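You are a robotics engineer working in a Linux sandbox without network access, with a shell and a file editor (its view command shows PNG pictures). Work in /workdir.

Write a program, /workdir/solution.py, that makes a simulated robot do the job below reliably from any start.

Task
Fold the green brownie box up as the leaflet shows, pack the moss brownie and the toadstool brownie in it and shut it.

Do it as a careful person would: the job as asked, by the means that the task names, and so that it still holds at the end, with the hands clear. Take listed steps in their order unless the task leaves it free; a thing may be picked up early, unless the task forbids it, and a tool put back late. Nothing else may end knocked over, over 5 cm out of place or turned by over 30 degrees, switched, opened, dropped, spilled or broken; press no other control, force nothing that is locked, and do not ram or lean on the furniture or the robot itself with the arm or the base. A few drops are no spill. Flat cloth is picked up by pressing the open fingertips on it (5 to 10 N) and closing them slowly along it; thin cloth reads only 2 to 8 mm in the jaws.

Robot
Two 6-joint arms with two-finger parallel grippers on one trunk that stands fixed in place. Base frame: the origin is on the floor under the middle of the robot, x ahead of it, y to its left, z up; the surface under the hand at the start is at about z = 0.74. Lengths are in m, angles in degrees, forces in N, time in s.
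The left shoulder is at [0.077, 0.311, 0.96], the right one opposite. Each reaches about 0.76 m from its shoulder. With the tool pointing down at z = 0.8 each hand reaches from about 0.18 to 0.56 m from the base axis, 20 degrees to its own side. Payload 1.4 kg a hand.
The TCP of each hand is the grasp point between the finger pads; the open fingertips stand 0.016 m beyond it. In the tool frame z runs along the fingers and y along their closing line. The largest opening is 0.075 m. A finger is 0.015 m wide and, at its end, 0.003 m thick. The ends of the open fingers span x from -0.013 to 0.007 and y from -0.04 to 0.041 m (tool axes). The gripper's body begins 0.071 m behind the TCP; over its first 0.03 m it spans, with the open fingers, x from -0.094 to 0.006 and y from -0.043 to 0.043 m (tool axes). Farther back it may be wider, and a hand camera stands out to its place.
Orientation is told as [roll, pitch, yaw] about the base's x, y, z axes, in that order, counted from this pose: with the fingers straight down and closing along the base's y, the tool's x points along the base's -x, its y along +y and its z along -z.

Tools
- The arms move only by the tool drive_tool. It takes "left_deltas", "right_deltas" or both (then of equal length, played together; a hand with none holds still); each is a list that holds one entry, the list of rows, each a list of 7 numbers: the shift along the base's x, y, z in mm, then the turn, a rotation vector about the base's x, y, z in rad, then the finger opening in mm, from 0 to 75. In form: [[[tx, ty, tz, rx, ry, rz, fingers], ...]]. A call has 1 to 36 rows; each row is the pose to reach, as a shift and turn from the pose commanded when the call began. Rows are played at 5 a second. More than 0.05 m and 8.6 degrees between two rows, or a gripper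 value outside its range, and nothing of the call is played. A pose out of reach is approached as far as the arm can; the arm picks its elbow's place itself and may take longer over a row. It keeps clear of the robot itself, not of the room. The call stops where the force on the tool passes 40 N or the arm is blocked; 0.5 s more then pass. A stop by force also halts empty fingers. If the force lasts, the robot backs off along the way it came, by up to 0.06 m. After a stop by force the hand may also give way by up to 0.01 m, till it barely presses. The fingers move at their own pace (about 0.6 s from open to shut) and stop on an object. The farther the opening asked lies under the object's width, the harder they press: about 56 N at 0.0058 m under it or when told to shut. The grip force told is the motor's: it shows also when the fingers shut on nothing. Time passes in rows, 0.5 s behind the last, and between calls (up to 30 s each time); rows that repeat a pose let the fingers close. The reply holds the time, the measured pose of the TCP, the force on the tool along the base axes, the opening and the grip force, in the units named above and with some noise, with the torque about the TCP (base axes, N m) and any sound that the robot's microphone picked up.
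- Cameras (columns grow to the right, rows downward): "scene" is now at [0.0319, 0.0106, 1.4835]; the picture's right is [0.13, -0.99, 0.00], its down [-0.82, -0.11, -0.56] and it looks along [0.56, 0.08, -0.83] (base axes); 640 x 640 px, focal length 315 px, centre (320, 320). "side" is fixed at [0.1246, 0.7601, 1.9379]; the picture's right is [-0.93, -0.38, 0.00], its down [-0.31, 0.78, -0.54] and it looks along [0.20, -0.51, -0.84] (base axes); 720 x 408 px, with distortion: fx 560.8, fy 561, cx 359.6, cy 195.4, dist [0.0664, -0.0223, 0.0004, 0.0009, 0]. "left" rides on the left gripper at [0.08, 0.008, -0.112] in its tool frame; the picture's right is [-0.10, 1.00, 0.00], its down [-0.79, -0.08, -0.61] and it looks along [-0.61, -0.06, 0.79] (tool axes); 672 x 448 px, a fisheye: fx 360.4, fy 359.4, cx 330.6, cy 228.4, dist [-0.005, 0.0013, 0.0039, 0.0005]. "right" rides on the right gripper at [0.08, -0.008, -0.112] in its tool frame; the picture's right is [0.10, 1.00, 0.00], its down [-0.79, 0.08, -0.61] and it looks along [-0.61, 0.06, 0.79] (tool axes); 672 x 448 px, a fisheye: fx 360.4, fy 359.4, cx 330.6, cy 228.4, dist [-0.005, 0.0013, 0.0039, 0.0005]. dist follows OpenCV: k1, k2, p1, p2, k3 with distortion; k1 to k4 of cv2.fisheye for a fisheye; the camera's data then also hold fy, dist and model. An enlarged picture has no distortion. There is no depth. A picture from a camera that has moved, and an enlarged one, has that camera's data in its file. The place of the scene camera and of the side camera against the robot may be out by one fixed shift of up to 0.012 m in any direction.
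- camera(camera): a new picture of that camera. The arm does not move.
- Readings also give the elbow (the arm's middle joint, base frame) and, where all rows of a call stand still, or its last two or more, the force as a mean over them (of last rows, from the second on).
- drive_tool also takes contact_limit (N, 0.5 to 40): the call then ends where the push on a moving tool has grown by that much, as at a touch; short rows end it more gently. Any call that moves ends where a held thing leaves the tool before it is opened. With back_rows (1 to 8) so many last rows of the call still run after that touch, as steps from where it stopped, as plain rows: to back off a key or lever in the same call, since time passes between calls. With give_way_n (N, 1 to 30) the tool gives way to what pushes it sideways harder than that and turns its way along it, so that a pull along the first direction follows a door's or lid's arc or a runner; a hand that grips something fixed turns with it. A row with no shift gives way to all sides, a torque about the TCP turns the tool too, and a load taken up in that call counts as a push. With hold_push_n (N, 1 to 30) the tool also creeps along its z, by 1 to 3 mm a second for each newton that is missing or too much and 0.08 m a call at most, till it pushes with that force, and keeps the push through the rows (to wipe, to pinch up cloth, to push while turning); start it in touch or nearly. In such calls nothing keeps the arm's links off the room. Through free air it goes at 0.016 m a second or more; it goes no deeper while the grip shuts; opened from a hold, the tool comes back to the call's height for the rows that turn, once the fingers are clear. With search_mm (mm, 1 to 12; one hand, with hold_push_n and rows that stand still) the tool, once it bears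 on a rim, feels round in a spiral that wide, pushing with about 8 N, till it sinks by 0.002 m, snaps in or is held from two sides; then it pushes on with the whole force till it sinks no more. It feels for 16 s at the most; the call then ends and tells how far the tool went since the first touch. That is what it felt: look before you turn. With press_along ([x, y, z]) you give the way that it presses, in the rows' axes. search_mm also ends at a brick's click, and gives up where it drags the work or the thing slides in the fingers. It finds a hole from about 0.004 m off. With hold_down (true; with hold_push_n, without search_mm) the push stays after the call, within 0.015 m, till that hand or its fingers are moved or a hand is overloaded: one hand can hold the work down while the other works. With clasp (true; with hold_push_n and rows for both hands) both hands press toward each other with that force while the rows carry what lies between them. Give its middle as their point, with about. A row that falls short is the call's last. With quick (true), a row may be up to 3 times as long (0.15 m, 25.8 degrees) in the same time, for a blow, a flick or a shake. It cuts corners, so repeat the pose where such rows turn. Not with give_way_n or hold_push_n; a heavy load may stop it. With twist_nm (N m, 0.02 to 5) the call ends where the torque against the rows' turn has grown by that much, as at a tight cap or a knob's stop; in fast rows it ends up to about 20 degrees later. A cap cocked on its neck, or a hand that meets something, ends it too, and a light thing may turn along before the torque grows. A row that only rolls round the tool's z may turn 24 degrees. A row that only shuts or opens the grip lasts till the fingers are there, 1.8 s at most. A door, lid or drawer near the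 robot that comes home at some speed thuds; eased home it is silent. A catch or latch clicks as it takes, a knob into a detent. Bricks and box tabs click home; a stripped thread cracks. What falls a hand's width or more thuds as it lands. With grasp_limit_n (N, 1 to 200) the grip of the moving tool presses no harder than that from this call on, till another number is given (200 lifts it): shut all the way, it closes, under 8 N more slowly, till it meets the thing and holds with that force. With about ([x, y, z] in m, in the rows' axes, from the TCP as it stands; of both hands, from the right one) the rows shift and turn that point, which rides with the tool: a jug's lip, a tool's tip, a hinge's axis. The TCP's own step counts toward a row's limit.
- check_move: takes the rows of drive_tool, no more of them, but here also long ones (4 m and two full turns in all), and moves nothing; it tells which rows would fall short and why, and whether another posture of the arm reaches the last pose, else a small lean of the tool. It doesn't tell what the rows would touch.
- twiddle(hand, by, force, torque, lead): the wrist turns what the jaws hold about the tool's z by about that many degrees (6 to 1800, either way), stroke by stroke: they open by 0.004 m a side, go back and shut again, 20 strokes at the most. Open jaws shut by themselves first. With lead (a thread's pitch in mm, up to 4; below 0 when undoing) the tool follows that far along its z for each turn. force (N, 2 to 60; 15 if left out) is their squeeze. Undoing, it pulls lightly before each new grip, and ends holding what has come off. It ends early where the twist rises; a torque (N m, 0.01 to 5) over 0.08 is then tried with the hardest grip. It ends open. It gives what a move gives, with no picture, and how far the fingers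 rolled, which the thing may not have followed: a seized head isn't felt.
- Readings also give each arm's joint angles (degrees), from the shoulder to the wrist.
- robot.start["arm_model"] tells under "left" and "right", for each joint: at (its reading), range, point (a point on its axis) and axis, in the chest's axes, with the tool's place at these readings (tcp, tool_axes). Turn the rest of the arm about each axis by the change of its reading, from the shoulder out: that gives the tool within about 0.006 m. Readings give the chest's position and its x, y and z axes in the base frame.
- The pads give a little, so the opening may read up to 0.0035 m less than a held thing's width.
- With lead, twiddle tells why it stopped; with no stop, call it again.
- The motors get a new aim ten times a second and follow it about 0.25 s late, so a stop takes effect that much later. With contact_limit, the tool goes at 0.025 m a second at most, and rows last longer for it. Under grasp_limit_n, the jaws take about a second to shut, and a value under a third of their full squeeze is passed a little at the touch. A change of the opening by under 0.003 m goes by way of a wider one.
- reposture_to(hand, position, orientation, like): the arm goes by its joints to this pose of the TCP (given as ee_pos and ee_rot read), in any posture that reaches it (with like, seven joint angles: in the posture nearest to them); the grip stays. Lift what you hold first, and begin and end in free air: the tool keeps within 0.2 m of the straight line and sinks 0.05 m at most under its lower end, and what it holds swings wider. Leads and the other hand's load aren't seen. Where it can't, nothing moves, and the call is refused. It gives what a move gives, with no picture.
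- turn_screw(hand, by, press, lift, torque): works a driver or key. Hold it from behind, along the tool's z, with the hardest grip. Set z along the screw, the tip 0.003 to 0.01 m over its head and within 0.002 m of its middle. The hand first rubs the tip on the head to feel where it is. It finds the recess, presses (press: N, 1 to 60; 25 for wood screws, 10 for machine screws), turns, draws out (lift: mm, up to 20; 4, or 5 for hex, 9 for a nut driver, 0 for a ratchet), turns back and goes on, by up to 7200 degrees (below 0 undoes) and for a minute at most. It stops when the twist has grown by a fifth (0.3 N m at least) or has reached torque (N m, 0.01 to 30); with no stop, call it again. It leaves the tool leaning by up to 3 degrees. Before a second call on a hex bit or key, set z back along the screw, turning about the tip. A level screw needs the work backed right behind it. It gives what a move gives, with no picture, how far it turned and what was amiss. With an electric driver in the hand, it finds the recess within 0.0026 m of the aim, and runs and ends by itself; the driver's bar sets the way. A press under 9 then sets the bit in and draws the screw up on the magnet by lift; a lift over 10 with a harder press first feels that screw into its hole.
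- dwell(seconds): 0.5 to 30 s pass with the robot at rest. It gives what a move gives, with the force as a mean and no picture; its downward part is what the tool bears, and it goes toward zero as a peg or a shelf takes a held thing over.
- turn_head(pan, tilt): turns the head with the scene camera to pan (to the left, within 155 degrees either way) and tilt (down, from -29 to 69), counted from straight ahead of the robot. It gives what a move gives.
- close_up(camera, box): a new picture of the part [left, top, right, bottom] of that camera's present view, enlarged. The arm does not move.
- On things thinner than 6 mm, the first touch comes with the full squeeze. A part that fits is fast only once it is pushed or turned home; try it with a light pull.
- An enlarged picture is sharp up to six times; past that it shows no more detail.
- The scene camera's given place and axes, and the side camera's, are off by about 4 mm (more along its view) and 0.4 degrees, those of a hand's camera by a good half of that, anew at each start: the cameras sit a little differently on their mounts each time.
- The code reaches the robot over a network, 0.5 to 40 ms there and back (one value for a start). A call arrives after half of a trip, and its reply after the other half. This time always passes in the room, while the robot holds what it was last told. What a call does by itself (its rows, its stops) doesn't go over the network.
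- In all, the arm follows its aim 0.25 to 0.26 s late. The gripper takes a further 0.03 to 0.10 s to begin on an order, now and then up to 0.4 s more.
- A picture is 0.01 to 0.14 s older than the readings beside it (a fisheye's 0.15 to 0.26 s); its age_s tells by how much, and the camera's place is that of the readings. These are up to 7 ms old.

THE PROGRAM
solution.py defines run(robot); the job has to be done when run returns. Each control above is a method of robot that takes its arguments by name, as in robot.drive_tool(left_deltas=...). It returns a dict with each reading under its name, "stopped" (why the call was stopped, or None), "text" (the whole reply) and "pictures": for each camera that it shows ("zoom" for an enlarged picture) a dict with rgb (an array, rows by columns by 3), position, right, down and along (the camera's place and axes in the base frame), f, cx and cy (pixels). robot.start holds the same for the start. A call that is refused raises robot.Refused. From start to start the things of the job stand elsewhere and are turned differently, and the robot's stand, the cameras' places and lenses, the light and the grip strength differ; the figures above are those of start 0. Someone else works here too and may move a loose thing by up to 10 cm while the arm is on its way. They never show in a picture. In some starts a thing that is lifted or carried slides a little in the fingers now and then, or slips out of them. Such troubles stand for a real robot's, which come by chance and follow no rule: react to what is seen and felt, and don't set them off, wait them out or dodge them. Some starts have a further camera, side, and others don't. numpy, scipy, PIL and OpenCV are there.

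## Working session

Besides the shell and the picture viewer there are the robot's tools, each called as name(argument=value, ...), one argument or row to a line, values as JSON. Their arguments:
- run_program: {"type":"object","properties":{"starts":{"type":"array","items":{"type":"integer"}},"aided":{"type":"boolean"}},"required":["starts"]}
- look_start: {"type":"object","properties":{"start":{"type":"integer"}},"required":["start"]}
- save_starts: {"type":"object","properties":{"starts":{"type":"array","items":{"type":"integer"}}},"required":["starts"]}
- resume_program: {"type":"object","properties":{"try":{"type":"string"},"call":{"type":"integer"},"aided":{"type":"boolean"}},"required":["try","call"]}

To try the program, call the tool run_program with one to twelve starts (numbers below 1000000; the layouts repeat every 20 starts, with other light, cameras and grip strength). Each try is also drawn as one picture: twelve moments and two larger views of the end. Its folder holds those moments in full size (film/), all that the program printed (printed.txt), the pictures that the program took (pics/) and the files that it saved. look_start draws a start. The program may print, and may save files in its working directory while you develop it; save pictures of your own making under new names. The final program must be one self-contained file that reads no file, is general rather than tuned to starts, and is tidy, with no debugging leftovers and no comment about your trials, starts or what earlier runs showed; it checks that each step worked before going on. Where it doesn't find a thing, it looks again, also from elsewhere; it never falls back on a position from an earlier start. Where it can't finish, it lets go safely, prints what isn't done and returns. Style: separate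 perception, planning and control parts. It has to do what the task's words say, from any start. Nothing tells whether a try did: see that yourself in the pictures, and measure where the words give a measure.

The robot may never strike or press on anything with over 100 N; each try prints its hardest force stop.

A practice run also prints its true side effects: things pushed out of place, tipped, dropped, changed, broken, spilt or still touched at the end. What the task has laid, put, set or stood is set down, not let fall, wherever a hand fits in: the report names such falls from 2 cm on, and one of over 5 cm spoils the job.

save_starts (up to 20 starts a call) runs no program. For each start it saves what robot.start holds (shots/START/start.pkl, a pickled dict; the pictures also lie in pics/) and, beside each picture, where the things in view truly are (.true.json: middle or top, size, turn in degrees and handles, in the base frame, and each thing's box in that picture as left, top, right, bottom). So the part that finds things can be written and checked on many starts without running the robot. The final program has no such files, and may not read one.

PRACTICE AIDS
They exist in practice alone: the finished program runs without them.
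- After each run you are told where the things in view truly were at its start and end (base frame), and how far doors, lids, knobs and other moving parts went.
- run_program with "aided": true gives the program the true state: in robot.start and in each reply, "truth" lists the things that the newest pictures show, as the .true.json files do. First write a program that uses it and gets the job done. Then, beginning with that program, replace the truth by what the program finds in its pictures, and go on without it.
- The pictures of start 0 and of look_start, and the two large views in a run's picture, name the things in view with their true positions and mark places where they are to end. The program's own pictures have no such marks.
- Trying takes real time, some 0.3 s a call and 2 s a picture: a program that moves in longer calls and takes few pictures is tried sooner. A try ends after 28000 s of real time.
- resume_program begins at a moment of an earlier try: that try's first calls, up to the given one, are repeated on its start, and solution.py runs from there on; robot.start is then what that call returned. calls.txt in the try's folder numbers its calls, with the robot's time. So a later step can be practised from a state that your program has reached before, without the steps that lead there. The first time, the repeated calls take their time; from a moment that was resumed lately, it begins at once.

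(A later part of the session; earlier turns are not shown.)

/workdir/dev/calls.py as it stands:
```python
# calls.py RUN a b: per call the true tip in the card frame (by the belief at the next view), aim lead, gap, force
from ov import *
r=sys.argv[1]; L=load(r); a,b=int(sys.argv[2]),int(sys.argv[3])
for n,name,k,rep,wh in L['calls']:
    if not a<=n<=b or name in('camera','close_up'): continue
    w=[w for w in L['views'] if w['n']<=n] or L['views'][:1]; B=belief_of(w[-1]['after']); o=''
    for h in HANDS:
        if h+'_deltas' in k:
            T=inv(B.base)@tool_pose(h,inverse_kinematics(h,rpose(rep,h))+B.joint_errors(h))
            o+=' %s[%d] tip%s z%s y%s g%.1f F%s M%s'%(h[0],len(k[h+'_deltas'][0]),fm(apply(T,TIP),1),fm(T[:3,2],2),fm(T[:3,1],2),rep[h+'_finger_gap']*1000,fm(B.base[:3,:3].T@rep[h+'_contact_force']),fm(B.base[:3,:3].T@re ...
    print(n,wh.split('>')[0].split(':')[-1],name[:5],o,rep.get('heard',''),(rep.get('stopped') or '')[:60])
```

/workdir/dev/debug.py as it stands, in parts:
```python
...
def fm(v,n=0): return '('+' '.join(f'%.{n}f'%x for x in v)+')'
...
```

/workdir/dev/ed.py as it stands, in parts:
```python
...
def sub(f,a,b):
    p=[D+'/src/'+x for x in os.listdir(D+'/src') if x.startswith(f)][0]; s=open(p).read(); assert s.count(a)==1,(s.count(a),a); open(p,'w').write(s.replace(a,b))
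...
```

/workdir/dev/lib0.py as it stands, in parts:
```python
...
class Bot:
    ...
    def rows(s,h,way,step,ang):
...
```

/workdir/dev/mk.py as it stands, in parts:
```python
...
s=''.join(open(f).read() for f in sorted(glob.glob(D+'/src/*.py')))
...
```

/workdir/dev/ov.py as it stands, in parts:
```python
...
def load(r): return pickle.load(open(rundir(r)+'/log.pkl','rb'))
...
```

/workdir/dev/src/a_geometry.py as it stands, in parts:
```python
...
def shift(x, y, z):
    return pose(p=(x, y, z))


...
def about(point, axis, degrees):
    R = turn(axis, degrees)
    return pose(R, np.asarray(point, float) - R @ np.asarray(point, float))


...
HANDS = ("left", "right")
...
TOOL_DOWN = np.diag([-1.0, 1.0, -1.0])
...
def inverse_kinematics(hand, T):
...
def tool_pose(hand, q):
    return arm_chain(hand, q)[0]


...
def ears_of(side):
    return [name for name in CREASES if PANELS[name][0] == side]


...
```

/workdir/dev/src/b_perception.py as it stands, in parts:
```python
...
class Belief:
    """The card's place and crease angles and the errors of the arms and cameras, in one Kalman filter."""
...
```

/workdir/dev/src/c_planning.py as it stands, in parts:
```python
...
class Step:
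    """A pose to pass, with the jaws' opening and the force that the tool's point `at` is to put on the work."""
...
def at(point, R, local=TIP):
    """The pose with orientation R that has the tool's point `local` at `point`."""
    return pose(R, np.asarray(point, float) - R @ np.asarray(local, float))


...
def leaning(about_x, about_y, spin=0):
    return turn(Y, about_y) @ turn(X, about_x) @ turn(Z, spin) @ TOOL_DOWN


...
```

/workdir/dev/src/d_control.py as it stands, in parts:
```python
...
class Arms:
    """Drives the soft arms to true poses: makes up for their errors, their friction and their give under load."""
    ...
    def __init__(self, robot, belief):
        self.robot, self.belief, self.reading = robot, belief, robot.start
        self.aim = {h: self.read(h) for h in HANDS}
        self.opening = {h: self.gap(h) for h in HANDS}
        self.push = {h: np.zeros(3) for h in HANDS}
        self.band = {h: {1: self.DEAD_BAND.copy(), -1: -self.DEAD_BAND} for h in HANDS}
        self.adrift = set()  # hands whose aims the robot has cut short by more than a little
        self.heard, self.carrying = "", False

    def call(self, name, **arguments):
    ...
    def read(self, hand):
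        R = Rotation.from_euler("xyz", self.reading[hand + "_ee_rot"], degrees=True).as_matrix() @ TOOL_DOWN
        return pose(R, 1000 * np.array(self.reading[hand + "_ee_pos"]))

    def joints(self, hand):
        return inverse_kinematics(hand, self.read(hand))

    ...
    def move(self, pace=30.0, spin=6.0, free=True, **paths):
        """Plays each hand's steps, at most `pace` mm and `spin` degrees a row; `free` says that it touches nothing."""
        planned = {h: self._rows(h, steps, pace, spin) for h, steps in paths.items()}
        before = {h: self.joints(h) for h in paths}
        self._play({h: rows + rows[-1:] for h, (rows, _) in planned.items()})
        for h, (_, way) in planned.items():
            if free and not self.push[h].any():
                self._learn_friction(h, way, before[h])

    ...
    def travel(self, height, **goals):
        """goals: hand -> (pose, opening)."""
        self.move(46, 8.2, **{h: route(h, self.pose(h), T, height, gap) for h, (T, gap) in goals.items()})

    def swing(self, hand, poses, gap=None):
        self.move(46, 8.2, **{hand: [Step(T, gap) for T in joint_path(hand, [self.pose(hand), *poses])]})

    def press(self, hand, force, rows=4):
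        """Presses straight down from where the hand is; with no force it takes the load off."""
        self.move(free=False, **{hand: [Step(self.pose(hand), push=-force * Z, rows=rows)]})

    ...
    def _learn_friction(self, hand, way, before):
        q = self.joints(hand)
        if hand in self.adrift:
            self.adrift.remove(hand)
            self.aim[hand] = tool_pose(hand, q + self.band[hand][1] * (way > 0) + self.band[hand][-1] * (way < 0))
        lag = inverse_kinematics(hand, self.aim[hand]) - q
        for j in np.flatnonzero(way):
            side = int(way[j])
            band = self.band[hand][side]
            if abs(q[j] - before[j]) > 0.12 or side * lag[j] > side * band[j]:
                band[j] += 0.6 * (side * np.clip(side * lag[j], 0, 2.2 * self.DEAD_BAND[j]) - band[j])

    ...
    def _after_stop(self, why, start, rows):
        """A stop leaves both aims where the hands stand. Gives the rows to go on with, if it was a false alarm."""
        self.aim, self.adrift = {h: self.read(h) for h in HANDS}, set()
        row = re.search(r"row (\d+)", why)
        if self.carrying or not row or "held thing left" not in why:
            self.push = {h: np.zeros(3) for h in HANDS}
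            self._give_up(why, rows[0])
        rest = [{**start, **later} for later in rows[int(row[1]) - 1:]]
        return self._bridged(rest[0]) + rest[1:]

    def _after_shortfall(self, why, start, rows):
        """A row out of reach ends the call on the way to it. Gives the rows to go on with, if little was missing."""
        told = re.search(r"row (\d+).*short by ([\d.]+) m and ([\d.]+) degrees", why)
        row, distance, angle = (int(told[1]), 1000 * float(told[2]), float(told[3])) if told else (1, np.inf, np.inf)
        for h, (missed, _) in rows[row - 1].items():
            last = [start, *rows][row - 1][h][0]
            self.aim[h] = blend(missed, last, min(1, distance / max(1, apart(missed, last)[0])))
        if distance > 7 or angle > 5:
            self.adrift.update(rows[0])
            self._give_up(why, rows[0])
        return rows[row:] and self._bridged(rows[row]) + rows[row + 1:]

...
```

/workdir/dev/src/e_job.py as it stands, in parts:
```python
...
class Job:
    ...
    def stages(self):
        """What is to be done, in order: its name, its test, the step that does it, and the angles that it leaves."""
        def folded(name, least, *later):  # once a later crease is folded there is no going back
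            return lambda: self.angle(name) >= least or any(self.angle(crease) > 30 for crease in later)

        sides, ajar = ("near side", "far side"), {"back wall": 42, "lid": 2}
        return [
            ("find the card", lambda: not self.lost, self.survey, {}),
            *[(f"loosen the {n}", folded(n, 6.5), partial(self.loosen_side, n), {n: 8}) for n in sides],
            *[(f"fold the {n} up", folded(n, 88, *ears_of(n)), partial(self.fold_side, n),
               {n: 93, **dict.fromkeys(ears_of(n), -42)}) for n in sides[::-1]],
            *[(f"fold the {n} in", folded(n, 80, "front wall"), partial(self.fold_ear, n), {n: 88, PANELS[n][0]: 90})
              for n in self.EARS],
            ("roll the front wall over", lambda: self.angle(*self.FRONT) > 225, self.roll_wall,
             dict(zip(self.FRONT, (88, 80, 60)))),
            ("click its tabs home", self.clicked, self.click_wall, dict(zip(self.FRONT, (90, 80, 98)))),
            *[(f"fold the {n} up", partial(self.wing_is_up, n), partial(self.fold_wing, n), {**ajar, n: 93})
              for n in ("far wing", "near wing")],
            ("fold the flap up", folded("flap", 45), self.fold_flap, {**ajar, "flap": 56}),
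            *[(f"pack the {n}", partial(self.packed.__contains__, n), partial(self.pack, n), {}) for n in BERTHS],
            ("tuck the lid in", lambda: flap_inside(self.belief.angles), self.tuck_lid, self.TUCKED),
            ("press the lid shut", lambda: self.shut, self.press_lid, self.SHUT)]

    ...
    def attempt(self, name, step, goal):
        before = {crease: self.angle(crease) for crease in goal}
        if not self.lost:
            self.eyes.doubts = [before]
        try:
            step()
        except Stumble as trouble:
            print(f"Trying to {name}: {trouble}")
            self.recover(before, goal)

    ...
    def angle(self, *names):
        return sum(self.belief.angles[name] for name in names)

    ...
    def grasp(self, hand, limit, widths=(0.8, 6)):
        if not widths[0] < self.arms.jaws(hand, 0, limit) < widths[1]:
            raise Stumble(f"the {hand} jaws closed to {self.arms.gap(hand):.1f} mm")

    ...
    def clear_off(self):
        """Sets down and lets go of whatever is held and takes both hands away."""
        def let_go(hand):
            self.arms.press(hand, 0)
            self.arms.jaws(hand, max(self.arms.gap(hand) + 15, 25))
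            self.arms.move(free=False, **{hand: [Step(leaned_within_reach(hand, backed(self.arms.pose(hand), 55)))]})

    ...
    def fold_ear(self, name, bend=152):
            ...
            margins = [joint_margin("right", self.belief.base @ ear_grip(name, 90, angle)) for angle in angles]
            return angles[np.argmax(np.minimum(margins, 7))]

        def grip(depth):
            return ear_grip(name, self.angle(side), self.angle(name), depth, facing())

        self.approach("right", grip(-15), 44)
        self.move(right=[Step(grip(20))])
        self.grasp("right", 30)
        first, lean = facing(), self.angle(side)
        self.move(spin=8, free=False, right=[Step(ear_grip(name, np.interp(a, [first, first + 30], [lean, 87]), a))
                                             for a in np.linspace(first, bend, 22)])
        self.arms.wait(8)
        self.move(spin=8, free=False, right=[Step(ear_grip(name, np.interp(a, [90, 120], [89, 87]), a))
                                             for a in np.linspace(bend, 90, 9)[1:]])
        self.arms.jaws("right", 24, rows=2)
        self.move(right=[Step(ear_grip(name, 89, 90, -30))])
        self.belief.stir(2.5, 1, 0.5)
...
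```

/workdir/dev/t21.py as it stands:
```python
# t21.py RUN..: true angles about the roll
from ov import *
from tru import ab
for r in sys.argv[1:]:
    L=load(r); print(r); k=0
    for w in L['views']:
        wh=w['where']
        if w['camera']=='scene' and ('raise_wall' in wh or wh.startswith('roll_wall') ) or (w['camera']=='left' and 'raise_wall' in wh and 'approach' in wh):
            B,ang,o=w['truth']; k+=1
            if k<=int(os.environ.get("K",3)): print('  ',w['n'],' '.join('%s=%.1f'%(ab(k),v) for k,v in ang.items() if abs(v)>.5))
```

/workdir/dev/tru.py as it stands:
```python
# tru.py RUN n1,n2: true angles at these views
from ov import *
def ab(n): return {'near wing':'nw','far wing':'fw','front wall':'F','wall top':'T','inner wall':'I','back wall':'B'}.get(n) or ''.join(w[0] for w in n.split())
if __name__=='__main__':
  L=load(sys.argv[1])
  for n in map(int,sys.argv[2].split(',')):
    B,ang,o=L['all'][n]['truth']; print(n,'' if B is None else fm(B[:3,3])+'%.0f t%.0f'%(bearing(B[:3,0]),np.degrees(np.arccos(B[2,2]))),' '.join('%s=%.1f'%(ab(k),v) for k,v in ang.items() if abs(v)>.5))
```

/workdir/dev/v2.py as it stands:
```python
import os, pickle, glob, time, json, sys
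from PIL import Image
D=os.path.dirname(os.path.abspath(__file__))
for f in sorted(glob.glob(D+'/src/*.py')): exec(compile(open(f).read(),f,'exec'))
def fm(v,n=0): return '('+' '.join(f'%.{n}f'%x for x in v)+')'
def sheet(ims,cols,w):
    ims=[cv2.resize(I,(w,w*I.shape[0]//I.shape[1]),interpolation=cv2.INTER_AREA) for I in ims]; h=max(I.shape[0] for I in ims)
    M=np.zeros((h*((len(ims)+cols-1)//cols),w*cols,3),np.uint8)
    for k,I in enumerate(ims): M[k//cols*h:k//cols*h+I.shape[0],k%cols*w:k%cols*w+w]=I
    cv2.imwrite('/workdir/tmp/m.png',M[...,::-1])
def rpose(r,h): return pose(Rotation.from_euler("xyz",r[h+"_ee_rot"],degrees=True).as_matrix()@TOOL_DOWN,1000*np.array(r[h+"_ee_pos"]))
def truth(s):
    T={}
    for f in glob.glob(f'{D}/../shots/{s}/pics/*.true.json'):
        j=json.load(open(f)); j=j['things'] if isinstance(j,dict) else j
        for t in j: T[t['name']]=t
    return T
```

```bash
cd /workdir/dev && cat mk.py; cat > x5.py <<'E'

def run(robot):
    b=Belief(); a=Arms(robot,b); h='right'
    def lag(t): print(t,fm(inverse_kinematics(h,a.aim[h])-a.joints(h),2),a.reading['clock'])
    A=at([400,-200,900],leaning(10,-10,20)); B=at([330,-260,850],leaning(-10,10,-20))
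    def both(t):
        for T,n in ((A,'A'),(B,'B')):
            a.move(free=False,**{h:[Step(T)]}); lag(t+n)
    def sync():
        T=a.aim[h]
        r=a.call('reposture_to',hand=h,position=list(T[:3,3]/1000),orientation=list(Rotation.from_matrix(T[:3,:3]@TOOL_DOWN).as_euler('xyz',degrees=True)),like=a.reading[h+'_joint angles'])
        print(r['text'][:200].replace('\n',' | '), r['stopped'])
    both('first '); both('again ')
    sync(); lag('synced'); both('after ')
    a.aim[h]=shift(8,0,6)@about(a.aim[h][:3,3],X,3)@a.aim[h]
    both('corrupt ')
    sync(); lag('synced'); both('after ')
    r=a.call('drive_tool',right_deltas=[[[0,0,5*k,0,0,0,75] for k in range(1,5)]],contact_limit=0.5); print(r['text'][:900])
E
python3 mk.py extra=x5.py
```

```text
# mk.py [final] [until=a,b] [maxt=N] [from=RUN:CALL]
import sys,glob,os,pickle,base64
D=os.path.dirname(os.path.abspath(__file__)); o=dict((a.split('=')+[''])[:2] for a in sys.argv[1:])
s=''.join(open(f).read() for f in sorted(glob.glob(D+'/src/*.py')))
if 'final' not in o:
    st=b''
    if 'from' in o:
        r,c=o['from'].split(':'); S=pickle.load(open(sorted(glob.glob(f'{D}/../runs/{r}*'))[0]+'/log.pkl','rb'))['states'][int(c)]; print(S['name']); st=base64.b64encode(pickle.dumps(S))
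    s+=open(D+'/debug.py').read()+'UNTIL=%r; MAXT=%s; CAP=%s; STATE=%r\n'%([u for u in o.get('until','').split(',') if u],o.get('maxt',3),o.get('cap',1000),st)
    if 'extra' in o: s+=open(D+'/'+o['extra']).read()
compile(s,'s','exec'); open(D+'/../solution.py','w').write(s)
```

run_program(
  starts=[133],
  aided=true,
)

```text
start 133: the program ran to its end; ended at 30 s after 13 calls; force stops 0; side effects: none; picture: runs/057_start133/film.png
truly, at the start (base frame, m): green brownie box middle [0.447, -0.144, 0.741], turned 179.0 degrees; moss brownie middle [0.452, 0.139, 0.758], turned -88.0 degrees; green brownie box inside top [0.447, -0.145, 0.743], turned 179.0 degrees; toadstool brownie middle [0.572, 0.142, 0.758], turned -88.0 degrees; green brownie box lid flap middle [0.44, -0.438, 0.741], turned to -0.0 degrees (shut 90.0, open 0.0); wafer ridge roll middle [0.348, 0.37, 0.76], turned 0.0 degrees; marble wafer board middle [0.348, 0.37, 0.748], turned -90.0 degrees; green brownie box right lid wing middle [0.352, -0.346, 0.741], turned to 0.0 degrees (shut 90.0, open 0.0); cottage door middle [0.458, 0.422, 0.775], turned -90.0 degrees; green brownie box lid middle [0.442, -0.345, 0.741], turned to -0.0 degrees (shut 90.0, open 0.0); cottage fence middle [0.458, 0.325, 0.771], turned -90.0 degrees; forked fir half middle [0.508, 0.412, 0.788], turned -90.0 degrees; green brownie box left lid wing middle [0.532, -0.35, 0.741], turned to 0.0 degrees (shut 90.0, open 0.0); green brownie box right back ear middle [0.342, -0.239, 0.741], turned to 0.0 degrees (shut 90.0, open 0.0); forked fir half middle [0.508, 0.308, 0.788], turned -90.0 degrees; fir drying rack middle [0.508, 0.36, 0.749], turned -90.0 degrees
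truly, at the end (base frame, m): green brownie box middle [0.447, -0.144, 0.741], turned 179.0 degrees; moss brownie middle [0.452, 0.139, 0.758], turned -88.0 degrees; green brownie box inside top [0.447, -0.145, 0.743], turned 179.0 degrees; toadstool brownie middle [0.572, 0.142, 0.758], turned -88.0 degrees; green brownie box right back ear middle [0.342, -0.239, 0.741], turned to 0.0 degrees (shut 90.0, open 0.0); green brownie box right lid wing middle [0.352, -0.346, 0.741], turned to 0.0 degrees (shut 90.0, open 0.0); green brownie box back wall middle [0.445, -0.247, 0.741], turned to -0.0 degrees (shut 90.0, open 0.0); green brownie box right side middle [0.344, -0.141, 0.741], turned to -0.0 degrees (shut 90.0, open 0.0); green brownie box lid middle [0.442, -0.345, 0.741], turned to -0.0 degrees (shut 90.0, open 0.0); green brownie box lid flap middle [0.44, -0.438, 0.741], turned to -0.0 degrees (shut 90.0, open 0.0); green brownie box right front ear middle [0.347, -0.043, 0.741], turned to -0.0 degrees (shut 90.0, open 0.0); green brownie box left back ear middle [0.548, -0.244, 0.741], turned to 0.0 degrees (shut 90.0, open 0.0); green brownie box left lid wing middle [0.532, -0.35, 0.741], turned to 0.0 degrees (shut 90.0, open 0.0); wafer ridge roll middle [0.348, 0.37, 0.76], turned 0.0 degrees; marble wafer board middle [0.348, 0.37, 0.748], turned -90.0 degrees; green brownie box left side middle [0.55, -0.146, 0.741], turned to -0.0 degrees (shut 90.0, open 0.0)
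truly, parts that move: green brownie box lid flap turns from 90 (shut) to 0 (open) degrees: -0 at the start, -0 to -0 on the way, -0 at the end; green brownie box right lid wing turns from 90 (shut) to 0 (open) degrees: 0 at the start, 0 to 0 on the way, 0 at the end; green brownie box lid turns from 90 (shut) to 0 (open) degrees: -0 at the start, -0 to -0 on the way, -0 at the end; green brownie box left lid wing turns from 90 (shut) to 0 (open) degrees: 0 at the start, 0 to 0 on the way, 0 at the end; green brownie box right back ear turns from 90 (shut) to 0 (open) degrees: 0 at the start, 0 to 0 on the way, 0 at the end; green brownie box back wall turns from 90 (shut) to 0 (open) degrees: -0 at the start, -0 to -0 on the way, -0 at the end; green brownie box right side turns from 90 (shut) to 0 (open) degrees: -0 at the start, -0 to -0 on the way, -0 at the end; green brownie box left back ear turns from 90 (shut) to 0 (open) degrees: 0 at the start, 0 to 0 on the way, 0 at the end
first A (0.06 1.01 -1.07 -1.14 0.66 -0.52) 3.3
first B (-0.33 0.91 0.72 0.89 -0.94 -1.17) 6.0
again A (0.29 -1.42 -1.04 -0.84 0.80 0.76) 8.7
again B (-0.50 0.81 0.91 0.77 -0.89 -0.79) 11.4
clock: 12.1 | left_ee_pos: [0.2666, 0.463, 0.9894] | left_ee_rot: [0.0, 0.0, 0.6] | left_contact_force: [-0.5, -1.1, -0.1] | left_moment: [-0.01, -0.01, -0.02] | left_finger_gap: 0.075 | left_grip_force: 0.0 | left None
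synced (-0.51 0.83 0.87 0.80 -0.79 -0.57) 12.1
after A (0.23 -1.33 -1.08 -0.84 1.05 1.02) 14.8
after B (-0.28 1.07 0.71 0.91 -0.67 -0.67) 17.6
corrupt A (-1.19 1.41 -5.71 2.70 4.10 3.14) 20.3
corrupt B (-1.78 1.31 -3.45 2.08 1.72 1.24) 22.8
clock: 23.5 | left_ee_pos: [0.2666, 0.463, 0.9894] | left_ee_rot: [0.0, 0.0, 0.6] | left_contact_force: [0.1, -0.1, 0.0] | left_moment: [-0.04, 0.01, 0.01] | left_finger_gap: 0.075 | left_grip_force: 0.1 | left_joi None
synced (-0.34 0.99 -1.05 1.26 1.00 0.75) 23.5
after A (0.32 -1.31 -1.19 -0.84 1.07 1.03) 26.2
after B (-0.32 1.09 0.59 1.01 -0.75 -0.94) 29.0
clock: 30.1
left_ee_pos: [0.2666, 0.463, 0.9894]
left_ee_rot: [0.0, 0.0, 0.6]
left_contact_force: [0.3, 0.3, -0.6]
left_moment: [0.03, 0.03, 0.0]
left_finger_gap: 0.075
left_grip_force: 0.0
left_joint angles: [-33.1, 5.9, 0.0, 96.2, 77.9, 90.0, -32.5]
left_elbow: [0.1, 0.326, 1.223]
right_ee_pos: [0.3263, -0.2581, 0.866]
right_ee_rot: [-13.6, 7.4, -19.9]
right_contact_force: [0.6, 0.6, 0.2]
right_moment: [-0.02, 0.06, -0.01]
right_finger_gap: 0.075
right_grip_force: 0.0
right_joint angles: [9.5, 25.3, 0.0, 103.3, 64.5, 98.3, 29.4]
right_elbow: [0.1912, -0.2779, 1.1992]
right joints allow a turn about the tool's z of: [90.0, -150.0]
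chest position: [-0.0002, 0.0, 0.96]
chest axes: [[1.0, 0.0, 0.0], [0.0, 1.0, 0.0], [0.0, 0.0, 1.0]]
head pan, tilt: [10.0, 66.5]
stopped in row 3 (right hand): the force on the tool changed by as much as was asked; the commanded pose now lies on the row's lin
```

```bash
cd /workdir/dev && cat t11.py; python3 t11.py 056_start{133,136,123,130,128} | cut -c1-250; sed -n 1,75p ../runs/056_start133/log.txt | grep -E '#|mount|==' | cut -c1-150 | head -50
```

```text
# flips: one line each
from ov import *
for r in sys.argv[1:]:
    L=load(r); C=[c for c in L['calls'] if 'loosen_side' in c[4] and 'drag' not in c[4]]; print(r)
    for i,c in enumerate(C):
        if c[2].get('grasp_limit_n') is None: continue
        j=i-1
        while len(C[j][2]['right_deltas'][0])==1: j-=1
        w=[w for w in L['views'] if w['n']<=c[0]][-1]; B=belief_of(w['after']); Bt,a0,_=w['truth']
        nx=[w for w in L['views'] if w['n']>c[0]][0]; a1=nx['truth'][1]
        def st(c):
            rep=c[3]; T=inv(B.base)@tool_pose('right',inverse_kinematics('right',rpose(rep,'right'))+B.joint_errors('right')); g=rep['right_finger_gap']*1000
            s=np.sign(T[0,3]); tips=[apply(T,TIP+k*g/2*Y)*[s,1,1] for k in(1,-1)]; tips.sort(key=lambda p:p[0]); F=B.base[:3,:3].T@rep['right_contact_force']*[s,1,1]
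            return 'i(%.0f %.1f) o(%.0f %.1f) g%.0f F(%.0f %.0f)'%(*tips[0][::2],*tips[1][::2],g,F[0],F[2]),s,rep
        s=st(c)[1]; n='near side' if s<0 else 'far side'
        print(c[0],n[0],'%.0f>%4.1f'%(a0.get(n,np.nan),a1.get(n,np.nan)),'n%d'%(i-j-1),st(C[j])[0],'|',st(C[i-1])[0],'|',st(c)[0],'G%.0f'%c[3]['right_grip_force'],'|',st(C[i+1])[0],'G%.0f'%C[i+1][3]['right_grip_force'],'mv',fm(Bt[:3,:3].T[:2]@(nx['truth'][0]-Bt)[:3,3]*s) if Bt is not None and nx['truth'][0] is not None else '')
056_start133
32 n 0> 4.1 n7 i(67 3.5) o(142 -2.4) g75 F(1 24) | i(66 -0.0) o(141 -2.2) g75 F(5 20) | i(70 -0.1) o(137 -1.9) g68 F(5 19) G16 | i(77 2.3) o(119 30.0) g50 F(3 15) G0 mv (1 0)
52 n 4>11.2 n8 i(67 4.5) o(141 -1.6) g75 F(-1 23) | i(66 0.3) o(140 -1.5) g75 F(6 19) | i(73 0.1) o(136 -0.7) g64 F(4 20) G16 | i(77 4.1) o(124 36.5) g58 F(2 16) G18 mv (1 0)
84 f 0> 0.2 n7 i(61 2.1) o(135 -5.5) g75 F(0 22) | i(60 -2.1) o(135 -5.3) g75 F(8 23) | i(61 -2.2) o(132 -5.3) g71 F(6 23) G17 | i(64 1.5) o(108 28.6) g52 F(-1 20) G0 mv (0 0)
103 f 0> 2.5 n7 i(60 1.1) o(134 -6.6) g75 F(2 24) | i(59 -2.8) o(134 -6.4) g75 F(7 24) | i(60 -2.8) o(129 -6.2) g69 F(7 24) G17 | i(64 0.3) o(107 26.6) g50 F(-2 18) G0 mv (1 1)
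122 f 2> nan n7 i(63 1.5) o(137 -5.9) g75 F(-2 24) | i(61 -2.8) o(135 -6.1) g75 F(9 23) | i(63 -3.1) o(129 -6.6) g67 F(7 24) G17 | i(70 3.7) o(127 21.8) g60 F(-5 1) G0 mv (-2 -0)
152 f 4> 6.9 n9 i(57 3.4) o(131 -5.8) g74 F(-5 27) | i(54 -3.0) o(129 -6.9) g75 F(4 27) | i(56 -3.1) o(128 -6.8) g73 F(7 26) G17 | i(62 0.5) o(106 27.7) g52 F(1 15) G0 mv (-4 -0)
056_start136
47 n 0> 8.9 n7 i(67 3.3) o(142 -2.7) g75 F(2 25) | i(67 -0.7) o(142 -2.7) g75 F(6 23) | i(69 -1.0) o(137 -2.9) g68 F(6 21) G17 | i(79 0.5) o(124 31.1) g54 F(2 13) G0 mv (2 -1)
77 f 0> 0.1 n6 i(61 -0.5) o(135 -8.0) g74 F(4 22) | i(61 -4.0) o(135 -7.8) g74 F(7 23) | i(62 -4.0) o(129 -7.6) g68 F(5 23) G17 | i(66 0.6) o(110 27.8) g52 F(-1 16) G0 mv (-0 1)
95 f 0> 5.5 n6 i(61 0.4) o(135 -7.1) g75 F(-0 23) | i(60 -3.3) o(135 -7.2) g75 F(5 23) | i(62 -3.4) o(130 -6.9) g68 F(8 23) G17 | i(67 0.9) o(110 27.4) g50 F(1 15) G0 mv (2 0)
114 f 6>14.5 n7 i(61 0.5) o(135 -7.0) g75 F(0 23) | i(60 -3.3) o(135 -6.9) g75 F(8 25) | i(61 -3.4) o(129 -6.9) g68 F(5 25) G17 | i(68 1.5) o(118 33.7) g59 F(1 16) G17 mv (-1 -0)
056_start123
32 n 0>11.6 n7 i(67 4.4) o(141 -1.8) g75 F(1 24) | i(66 0.6) o(140 -1.5) g75 F(4 19) | i(69 0.4) o(138 -1.4) g69 F(2 19) G18 | i(76 3.5) o(122 34.5) g56 F(3 13) G0 mv (1 -1)
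64 f 0> 8.8 n7 i(61 1.4) o(135 -6.3) g75 F(0 23) | i(60 -3.0) o(135 -6.6) g75 F(9 24) | i(60 -3.1) o(131 -6.2) g71 F(8 24) G17 | i(66 0.4) o(110 28.3) g52 F(0 16) G0 mv (-0 1)
056_start130
48 n 0> 9.5 n8 i(67 4.8) o(141 -1.7) g75 F(-0 23) | i(66 0.6) o(141 -1.7) g75 F(5 16) | i(70 0.6) o(136 -1.3) g67 F(4 18) G17 | i(79 2.7) o(125 33.7) g55 F(5 12) G9 mv (1 0)
80 f 0>12.3 n8 i(59 -2.0) o(133 -10.1) g75 F(2 22) | i(58 -6.4) o(133 -10.0) g75 F(8 23) | i(59 -6.4) o(130 -9.8) g72 F(8 23) G17 | i(67 -0.6) o(110 26.5) g50 F(-2 18) G0 mv (-0 1)
056_start128
37 n 0>11.4 n7 i(65 3.7) o(140 -2.2) g75 F(-0 23) | i(65 -0.4) o(140 -2.3) g75 F(4 20) | i(68 -0.7) o(137 -2.4) g69 F(5 19) G17 | i(78 1.3) o(122 30.8) g53 F(1 14) G0 mv (2 -1)
71 f 0> 6.7 n6 i(60 0.6) o(134 -7.2) g75 F(-4 23) | i(58 -4.1) o(132 -8.3) g75 F(4 24) | i(60 -4.3) o(130 -8.2) g70 F(4 24) G16 | i(66 -1.1) o(110 26.5) g52 F(-1 16) G0 mv (2 0)
0 0s == find the card
3 2s   mount left True (1.0 -0.3 2.0 0.0 0.1 -0.0)
4 2s   mount right True (1.2 -0.9 1.2 0.0 0.1 -0.1)
8 4s  #8 S ok 540*0.89 (445 -134)-2 mv1 err(-2 10 1)-0.8 t0/0 
8 4s == loosen the near side
11 10s  #11 R ok 311*0.80 (445 -142)-2 mv8 err(-2 2 1)-0.9 t0/0 
19 20s  #18 S ok 388*0.91 (423 -204)-6 mv18 err(-2 -0 -0)-0.9 t0/0 
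19 20s  #19 R ok 400*0.83 (421 -205)-6 mv2 err(-4 -1 -0)-0.9 t0/0 
22 26s  #22 R ok 148*0.74 (420 -205)-6 mv1 err(-5 -1 -0)-0.9 t0/0 
38 47s  #37 S ok 273*0.94 (419 -204)-6 mv1 err(-5 -0 0)-0.8 t0/0 ns=5~1/4
38 47s  #38 R ok 133*0.77 (418 -205)-6 mv1 err(-6 -1 0)-0.8 t0/0 
38 47s == loosen the near side
41 51s  #41 R ok 147*0.83 (418 -205)-6 mv0 err(-6 -1 0)-0.7 t0/0 
58 73s  #57 S ok 232*0.88 (417 -205)-6 mv1 err(-6 -1 0)-0.7 t0/0 ns=10~1/11
58 73s  #58 R ok 135*0.76 (417 -205)-6 mv0 err(-6 -1 1)-0.7 t0/0 
58 73s == loosen the far side
61 80s  #61 R ok 265*0.85 (417 -205)-6 mv0 err(-6 -1 1)-0.8 t0/0 
70 90s  #69 S ok 273*0.92 (376 -218)-3 mv10 err(-6 -1 1)-0.4 t0/0 
70 90s  #70 R ok 306*0.86 (376 -218)-3 mv0 err(-6 -1 1)-0.4 t0/0 
73 97s  #73 R NO 188*0.62 (376 -218)-3 mv0 err(-6 -1 1)-0.4 t0/0 
74 97s  #74 S ok 309*0.84 (376 -218)-3 mv0 err(-6 -1 1)-0.4 t0/0 
74 97s  #73 R NO 188*0.61 (376 -218)-3 mv0 err(-6 -1 1)-0.4 t0/0 
90 118s  #89 S ok 257*0.93 (376 -218)-3 mv0 err(-6 -1 0)-0.3 t0/0 fs=2~2/0
90 118s  #90 R ok 176*0.75 (376 -218)-3 mv0 err(-6 -1 1)-0.2 t0/0 
90 118s == loosen the far side
93 123s  #93 R ok 189*0.65 (377 -217)-3 mv1 err(-5 -0 0)-0.2 t0/0 
109 143s  #108 S ok 256*0.91 (377 -217)-3 mv0 err(-6 -1 0)-0.2 t0/0 fs=4~2/2
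109 143s  #109 R ok 162*0.77 (377 -217)-3 mv0 err(-6 -1 1)-0.2 t0/0 
109 143s == loosen the far side
112 148s  #112 R ok 186*0.61 (378 -217)-3 mv1 err(-5 -1 0)-0.2 t0/0 
135 179s  #133 S ok 454*0.90 (376 -217)-3 mv2 err(-5 -1 1)+0.1 t0/0 
135 179s  #134 L ok 110*0.91 (376 -218)-3 mv0 err(-5 -2 1)+0.1 t0/0 
135 179s  #135 R ok 433*0.96 (376 -217)-3 mv1 err(-5 -1 0)+0.1 t0/0 
135 179s == loosen the far side
138 186s  #138 R ok 174*0.66 (376 -217)-3 mv1 err(-5 -1 0)+0.1 t0/0 
158 210s  #157 S ok 263*0.90 (372 -216)-3 mv3 err(-5 -0 0)-0.6 t0/0 
158 210s  #158 R ok 176*0.73 (372 -216)-3 mv0 err(-5 -0 1)-0.6 t0/0 
```

```bash
cd /workdir/dev && cat ed.py; cat > /tmp/e1.py <<'E'
import sys; sys.path.insert(0,'/workdir/dev')
from ed import *
sub('d','''        self.adrift = set()  # hands whose aims the robot has cut short by more than a little
''','''        self.adrift = set()  # hands whose aims are only known roughly, since a call has ended early
''')
sub('d','''        for h, (_, way) in planned.items():
            if free and not self.push[h].any():''','''        for h, (_, way) in planned.items():
            if free and not self.push[h].any() and h not in self.adrift:''')
sub('d','''        """goals: hand -> (pose, opening)."""
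''','''        """goals: hand -> (pose, opening)."""
        self.anchor(*goals)
''')
sub('d','''    def swing(self, hand, poses, gap=None):
''','''    def swing(self, hand, poses, gap=None):
        self.anchor(hand)
''')
sub('d','''    def press(self, hand, force, rows=4):''','''    def anchor(self, *hands):
        """Rows count from the robot's aim; so a hand whose aim is in doubt is told to aim at just where it stands."""
        for hand in sorted(self.adrift.intersection(hands)):
            here = self.read(hand)
            position, orientation, joints = (self.reading[hand + key] for key in ("_ee_pos", "_ee_rot", "_joint angles"))
            with suppress(Stumble):
                reply = self.call("reposture_to", hand=hand, position=position, orientation=orientation, like=joints)
                self.aim[hand], self.push[hand] = self.read(hand) if reply["stopped"] else here, np.zeros(3)
                if not reply["stopped"]:
                    self.adrift.remove(hand)

    def press(self, hand, force, rows=4):''')
sub('d','''        if hand in self.adrift:
            self.adrift.remove(hand)
            self.aim[hand] = tool_pose(hand, q + self.band[hand][1] * (way > 0) + self.band[hand][-1] * (way < 0))
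''','')
sub('d','''{h: self.read(h) for h in HANDS}, set()''','''{h: self.read(h) for h in HANDS}, set(HANDS)''')
sub('d','''        if distance > 7 or angle > 5:
            self.adrift.update(rows[0])
''','''        self.adrift.update(rows[0])
        if distance > 7 or angle > 5:
''')
sub('e','''        self.grasp("right", 30)
''','''        self.grasp("right", 30, (0.8, 14))  # an ear that lies far back is still askew in the jaws
''')
sub('e','''            *[(f"fold the {n} up", folded(n, 88, *ears_of(n)), partial(self.fold_side, n),
               {n: 93, **dict.fromkeys(ears_of(n), -42)}) for n in sides[::-1]],''','''            *[(f"fold the {n} up", folded(n, 88, *later), partial(self.fold_side, n),
               {n: 93, **dict.fromkeys(ears_of(n), -42)})
              for n, later in (("far side", ["near side"]), ("near side", self.EARS))],''')
sub('e','''any(self.angle(crease) > 30 for crease in later)''','''any(self.angle(crease) > 45 for crease in later)''')
sub('e','''        except Stumble as trouble:
            print''','''        except Exception as trouble:  # whatever it is, let go and look afresh
            print''')
sub('e','''        def let_go(hand):
            self.arms.press(hand, 0)
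''','''        def let_go(hand):
            self.arms.anchor(hand)
            self.arms.press(hand, 0)
''')
E
python3 /tmp/e1.py && cat > x6.py <<'E'
_run=Job.run
def run_(s,*a):
    s.arms.adrift=set(HANDS); return _run(s,*a)
Job.run=run_
E
python3 mk.py from=056_start140:257 until=wing maxt=2 extra=x6.py
```

```text
import os
D=os.path.dirname(os.path.abspath(__file__))
def sub(f,a,b):
    p=[D+'/src/'+x for x in os.listdir(D+'/src') if x.startswith(f)][0]; s=open(p).read(); assert s.count(a)==1,(s.count(a),a); open(p,'w').write(s.replace(a,b))
def span(f,a,z,b):
    p=[D+'/src/'+x for x in os.listdir(D+'/src') if x.startswith(f)][0]; s=open(p).read(); assert s.count(a)==1,(s.count(a),a); i=s.index(a); j=s.index(z,i+len(a)); open(p,'w').write(s[:i]+b+s[j:])
roll the front wall over
```

resume_program(
  try="056_start140",
  call=257,
  aided=true,
)

```text
start 140: the program ran to its end; ended at 704 s after 173 calls; force stops 0; side effects: none; picture: runs/058_start140/film.png
truly, at the start (base frame, m): green brownie box middle [0.409, -0.101, 0.741], turned 162.0 degrees; moss brownie middle [0.554, 0.136, 0.758], turned -113.0 degrees; green brownie box inside top [0.409, -0.103, 0.743], turned 162.0 degrees; toadstool brownie middle [0.664, 0.089, 0.758], turned -113.0 degrees; green brownie box back wall middle [0.377, -0.199, 0.741], turned to -0.0 degrees (shut 90.0, open 0.0); cottage door middle [0.408, 0.422, 0.775], turned -90.0 degrees; green brownie box right back ear middle [0.281, -0.161, 0.741], turned to 0.0 degrees (shut 90.0, open 0.0); green brownie box lid middle [0.346, -0.292, 0.741], turned to -0.0 degrees (shut 90.0, open 0.0); forked fir half middle [0.458, 0.412, 0.788], turned -90.0 degrees; green brownie box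 right lid wing middle [0.259, -0.267, 0.741], turned to 0.0 degrees (shut 90.0, open 0.0); wafer ridge roll middle [0.298, 0.37, 0.76], turned 0.0 degrees; green brownie box right side middle [0.312, -0.068, 0.741], turned to -0.0 degrees (shut 90.0, open 0.0); green brownie box left back ear middle [0.476, -0.226, 0.741], turned to 0.0 degrees (shut 90.0, open 0.0); marble wafer board middle [0.298, 0.37, 0.748], turned -90.0 degrees; green brownie box left lid wing middle [0.43, -0.324, 0.741], turned to 0.0 degrees (shut 90.0, open 0.0); pointed fir half middle [0.508, 0.412, 0.792], turned -90.0 degrees
truly, at the end (base frame, m): green brownie box middle [0.386, -0.109, 0.741], turned 175.0 degrees; moss brownie middle [0.554, 0.136, 0.758], turned -113.0 degrees; green brownie box inside top [0.386, -0.111, 0.743], turned 175.0 degrees; toadstool brownie middle [0.664, 0.089, 0.758], turned -113.0 degrees; green brownie box inner wall middle [0.394, -0.027, 0.81], turned to 73.0 degrees (shut 90.0, open 0.0); green brownie box wall top middle [0.396, 0.001, 0.795], turned to 32.5 degrees (shut 90.0, open 0.0); green brownie box right front ear middle [0.351, -0.037, 0.772], turned to 89.2 degrees (shut 90.0, open 0.0); green brownie box front wall middle [0.395, -0.018, 0.766], turned to 51.8 degrees (shut 90.0, open 0.0); green brownie box left front ear middle [0.434, -0.044, 0.773], turned to 89.0 degrees (shut 90.0, open 0.0); green brownie box right side middle [0.316, -0.103, 0.773], turned to 91.4 degrees (shut 90.0, open 0.0); green brownie box left side middle [0.457, -0.115, 0.773], turned to 90.9 degrees (shut 90.0, open 0.0); green brownie box right back ear middle [0.339, -0.173, 0.772], turned to 90.1 degrees (shut 90.0, open 0.0); green brownie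 box left back ear middle [0.421, -0.183, 0.773], turned to 86.1 degrees (shut 90.0, open 0.0); green brownie box back wall middle [0.377, -0.212, 0.741], turned to 0.0 degrees (shut 90.0, open 0.0); green brownie box lid flap middle [0.36, -0.402, 0.742], turned to 0.1 degrees (shut 90.0, open 0.0); green brownie box right lid wing middle [0.278, -0.305, 0.742], turned to 0.6 degrees (shut 90.0, open 0.0)
truly, parts that move: green brownie box back wall turns from 90 (shut) to 0 (open) degrees: -0 at the start, -1.8 to 8.6 on the way, 0 at the end; green brownie box right back ear turns from 90 (shut) to 0 (open) degrees: 0 at the start, -77.5 to 154.8 on the way, 90.1 at the end; green brownie box lid turns from 90 (shut) to 0 (open) degrees: -0 at the start, -0.2 to 0.2 on the way, -0 at the end; green brownie box right lid wing turns from 90 (shut) to 0 (open) degrees: 0 at the start, 0 to 0.6 on the way, 0.6 at the end; green brownie box right side turns from 90 (shut) to 0 (open) degrees: -0 at the start, -0 to 160.9 on the way, 91.4 at the end; green brownie box left back ear turns from 90 (shut) to 0 (open) degrees: 0 at the start, -73.8 to 148.4 on the way, 86.1 at the end; green brownie box left lid wing turns from 90 (shut) to 0 (open) degrees: 0 at the start, 0 to 0.6 on the way, 0.5 at the end; green brownie box lid flap turns from 90 (shut) to 0 (open) degrees: -0 at the start, -0 to 0.1 on the way, 0.1 at the end
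Trying to click its tabs home: the tabs didn't click
Trying to click its tabs home: the tabs didn't click
Trying to click its tabs home: the tabs didn't click
halted
```

```bash
cd /workdir/dev && K=30 python3 t21.py 058_start140 | cut -c1-150; python3 calls.py 058_start140 258 312 | cut -c1-250; python3 - <<'E'
from ov import *
L=load('058_start140'); print([(n,w['camera'],w['where'][:40]) for w in L['views'] for n in [w['n']]][:14])
E
```

```text
058_start140
   265 T=32.6 I=71.9 F=51.8 ns=91.4 nbe=90.8 ffe=88.9 nfe=89.3 fbe=86.6 fs=90.2
   275 T=32.5 I=72.0 ns=92.0 F=90.4 nbe=90.8 ffe=90.0 nfe=90.1 fs=90.2 fbe=86.6
   282 I=104.8 F=90.3 T=48.7 ns=91.5 nfe=89.8 ffe=89.8 nbe=90.8 fs=90.2 fbe=86.6
   326 T=32.5 I=72.5 F=51.8 ns=91.4 nbe=90.6 ffe=88.9 nfe=89.2 fbe=86.4 fs=90.4
   336 T=32.5 I=72.4 ns=92.0 F=90.4 nbe=90.6 ffe=90.0 nfe=90.0 fs=90.4 fbe=86.4
   343 I=107.5 F=90.4 T=48.8 ns=91.5 nfe=90.0 ffe=90.0 nbe=90.6 fs=90.4 fbe=86.4
   387 T=32.3 I=72.8 F=51.8 ns=91.4 nbe=90.4 ffe=89.0 nfe=89.3 fbe=86.3 fs=90.7
   397 T=32.6 I=73.1 ns=91.9 F=90.4 nbe=90.4 ffe=90.0 nfe=90.0 fs=90.6 fbe=86.3 nw=0.6
   404 I=109.5 F=90.3 T=49.2 ns=91.5 nfe=89.9 ffe=89.9 nbe=90.4 fs=90.6 fbe=86.3 nw=0.6
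258 1479 repos   
259 1479 drive  r[16] tip(-72.5 -30.1 81.6) z(-0.00 0.59 -0.81) y(-1.00 0.01 0.01) g36.0 F(0 -0 3) M(-0.20 0.08 -0.08)  
260 1479 dwell   
262 1479 repos   
263 1479 drive  l[19] tip(17.4 121.7 63.6) z(0.39 -0.87 -0.31) y(0.17 0.40 -0.90) g47.9 F(-1 3 5) M(0.09 0.02 0.03)  
264 1479 dwell   
266 1479 drive  r[3] tip(-72.1 -24.6 38.6) z(-0.00 0.59 -0.81) y(-1.00 0.01 0.01) g36.0 F(3 -2 2) M(-0.12 0.01 0.07)  
267 1479 drive  r[3] tip(-70.9 -23.8 38.7) z(0.00 0.59 -0.81) y(-1.00 0.01 0.01) g2.0 F(1 -3 2) M(-0.16 0.05 0.07)  
268 1479 drive  l[5] tip(14.5 122.9 48.6) z(0.39 -0.86 -0.31) y(0.17 0.40 -0.90) g47.9 F(-1 1 5) M(0.06 0.13 0.06) r[5] tip(-70.9 -23.8 38.6) z(0.00 0.59 -0.81) y(-1.00 0.01 0.01) g2.0 F(-2 -2 4) M(-0.18 -0.01 0.03)  
269 1479 drive  l[4] tip(13.2 90.4 50.8) z(0.39 -0.87 -0.30) y(0.17 0.39 -0.90) g47.9 F(-4 2 4) M(-0.06 -0.15 -0.09)  
270 1479 drive  r[8] tip(-71.3 -24.8 37.3) z(-0.00 0.59 -0.81) y(-1.00 0.01 0.01) g2.0 F(-2 -6 18) M(0.07 0.10 0.13)  
271 1479 drive  l[13] tip(13.3 48.0 59.2) z(0.39 -0.47 -0.80) y(0.17 0.88 -0.44) g48.2 F(-5 10 3) M(-0.03 -0.04 0.02)  
272 1479 drive  l[13] tip(31.1 42.1 57.7) z(0.34 -0.49 -0.81) y(0.23 0.87 -0.43) g48.2 F(-9 8 3) M(0.08 -0.10 0.15) r[13] tip(-58.5 -23.9 38.3) z(0.02 0.59 -0.81) y(-1.00 0.08 0.04) g2.0 F(-8 -5 10) M(0.19 -0.25 -0.02)  
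273 1479 drive  r[5] tip(-58.9 -24.5 37.7) z(0.02 0.59 -0.81) y(-1.00 0.09 0.04) g2.0 F(0 0 11) M(0.19 -0.16 -0.08)  
274 1479 dwell   
278 1481 drive  l[5] tip(8.2 52.9 34.6) z(0.40 -0.27 -0.88) y(0.12 0.96 -0.25) g41.6 F(-6 8 5) M(-0.10 -0.08 -0.08)  
279 1486 drive  l[5] tip(8.5 59.4 28.4) z(0.42 -0.11 -0.90) y(0.05 0.99 -0.10) g27.1 F(-4 8 3) M(-0.04 -0.05 -0.10)  
280 1492 dwell   
283 1493 drive  l[5] tip(-2.4 63.2 35.8) z(0.34 -0.01 -0.94) y(-0.01 1.00 -0.02) g24.8 F(-6 7 1) M(-0.01 -0.06 -0.02)  
284 1494 drive  r[4] tip(-72.4 -23.7 38.8) z(-0.04 0.59 -0.81) y(-1.00 -0.02 0.03) g2.3 F(-1 -1 2) M(-0.15 -0.48 -0.11)  
285 1495 drive  r[2] tip(-72.4 -23.6 38.7) z(-0.04 0.59 -0.81) y(-1.00 -0.02 0.03) g24.1 F(-1 -0 1) M(0.01 0.01 0.00)  
286 1496 drive  r[4] tip(-72.9 -71.2 102.1) z(-0.00 0.59 -0.81) y(-1.00 0.00 0.01) g24.1 F(-3 2 -3) M(-0.12 -0.08 -0.09)  
287 1534 drive  r[18] tip(-94.4 -342.8 177.9) z(0.00 0.00 -1.00) y(-0.09 1.00 0.00) g74.6 F(-6 3 -2) M(0.02 -0.10 0.08)  
288 1538 dwell   
291 1539 drive  l[8] tip(-6.6 61.1 16.5) z(0.33 -0.02 -0.95) y(-0.00 1.00 -0.03) g43.9 F(0 1 5) M(0.06 0.02 0.09)  
292 1541 drive  l[4] tip(-11.0 69.3 12.6) z(0.31 0.00 -0.95) y(-0.00 1.00 0.00) g29.4 F(1 -2 3) M(-0.12 -0.00 0.07)  
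293 1542 drive  l[3] tip(-11.8 71.1 11.7) z(0.31 0.01 -0.95) y(-0.00 1.00 0.01) g8.3 F(2 -2 3) M(0.03 0.06 0.03)  
294 1543 drive  l[5] tip(-11.7 69.8 12.1) z(0.31 0.01 -0.95) y(-0.00 1.00 0.00) g8.3 F(-5 6 1) M(0.14 0.08 0.06)  
295 1544 drive  l[5] tip(-12.4 70.7 9.9) z(0.30 0.01 -0.95) y(-0.00 1.00 0.01) g8.3 F(-2 2 14) M(0.08 0.05 0.11)  
296 1547 drive  l[4] tip(-12.2 70.8 9.8) z(0.30 0.01 -0.95) y(-0.00 1.00 0.01) g8.6 F(-4 3 14) M(0.09 -0.07 0.09)  
297 1547 drive  l[4] tip(-12.2 70.8 8.2) z(0.30 0.01 -0.95) y(-0.00 1.00 0.01) g9.2 F(-4 3 14) M(0.03 -0.04 0.03)  
298 1547 drive  l[4] tip(-12.2 70.9 7.6) z(0.30 0.01 -0.95) y(-0.00 1.00 0.01) g9.2 F(-3 3 13) M(0.05 -0.07 0.02)  
299 1548 drive  l[4] tip(-11.4 69.8 9.4) z(0.31 0.01 -0.95) y(-0.00 1.00 0.01) g8.9 F(1 -1 1) M(-0.05 -0.11 0.03)  
300 1541 drive  l[4] tip(-9.8 68.2 9.7) z(0.31 -0.00 -0.95) y(-0.00 1.00 -0.00) g30.0 F(0 -0 0) M(0.05 0.07 -0.01)  
301 1542 drive  l[3] tip(-9.7 68.0 9.7) z(0.31 -0.00 -0.95) y(-0.00 1.00 -0.00) g8.3 F(-2 2 -0) M(0.07 0.01 0.00)  
302 1543 drive  l[5] tip(-10.9 69.8 10.2) z(0.31 0.00 -0.95) y(-0.00 1.00 0.00) g8.3 F(2 -2 -3) M(-0.03 -0.09 0.06)  
303 1544 drive  l[5] tip(-12.6 70.7 8.0) z(0.30 0.01 -0.95) y(-0.00 1.00 0.01) g8.3 F(0 -1 7) M(0.03 -0.36 -0.00)  
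304 1547 drive  l[4] tip(-12.6 70.9 7.6) z(0.30 0.01 -0.95) y(0.00 1.00 0.01) g8.6 F(-0 1 8) M(0.06 -0.02 0.04)  
305 1547 drive  l[4] tip(-12.8 71.0 7.5) z(0.30 0.01 -0.95) y(0.00 1.00 0.01) g8.9 F(-0 -1 9) M(0.06 0.01 -0.01)  
306 1547 drive  l[4] tip(-12.8 71.0 7.5) z(0.30 0.01 -0.95) y(0.00 1.00 0.01) g8.9 F(-1 -0 8) M(0.03 0.02 0.04)  
307 1548 drive  l[4] tip(-11.3 70.7 8.5) z(0.30 0.01 -0.95) y(-0.00 1.00 0.01) g8.9 F(-2 2 1) M(-0.06 -0.15 0.02)  
308 1554 drive  l[10] tip(-13.1 75.9 73.3) z(0.30 0.02 -0.95) y(0.00 1.00 0.02) g74.6 F(-0 -1 -4) M(-0.13 -0.03 0.04)  
309 1346 drive  r[5] tip(-90.6 -348.5 179.1) z(0.00 -0.00 -1.00) y(-0.08 1.00 -0.00) g74.6 F(-4 2 -1) M(0.03 -0.15 0.07)  
310 1346 drive  r[3] tip(-90.6 -348.5 179.1) z(0.00 -0.00 -1.00) y(-0.08 1.00 -0.00) g74.6 F(-4 1 -1) M(0.06 -0.10 0.07)  
311 1346 drive  r[3] tip(-88.9 -349.3 236.0) z(0.01 -0.01 -1.00) y(-0.07 1.00 -0.01) g74.6 F(-1 0 -3) M(0.03 -0.14 0.05)  
312 1346 drive  l[5] tip(-13.6 75.8 74.2) z(0.30 0.01 -0.95) y(0.00 1.00 0.02) g74.6 F(1 -2 -3) M(-0.07 0.01 0.01)  
[(261, 'right', 'roll_wall:1479>raise_wall:1507>approach:'), (265, 'left', 'roll_wall:1479>raise_wall:1508>approach:'), (275, 'scene', 'roll_wall:1479>raise_wall:1525'), (276, 'left', 'roll_wall:1479>raise_wall:1525'), (277, 'right', 'roll_wall:1479>raise_wall:1525'), (281, 'left', 'roll_wall:1492'), (282, 'scene', 'roll_wall:1492'), (289, 'left', 'click_wall:1538'), (290, 'scene', 'click_wall:1538'), (318, 'scene', 'recover:1355'), (319, 'left', 'recover:1355'), (320, 'right', 'recover:1355'), (323, 'right', 'roll_wall:1479>raise_wall:1507>approach:'), (326, 'left', 'roll_wall:1479>raise_wall:1508>approach:')]
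```

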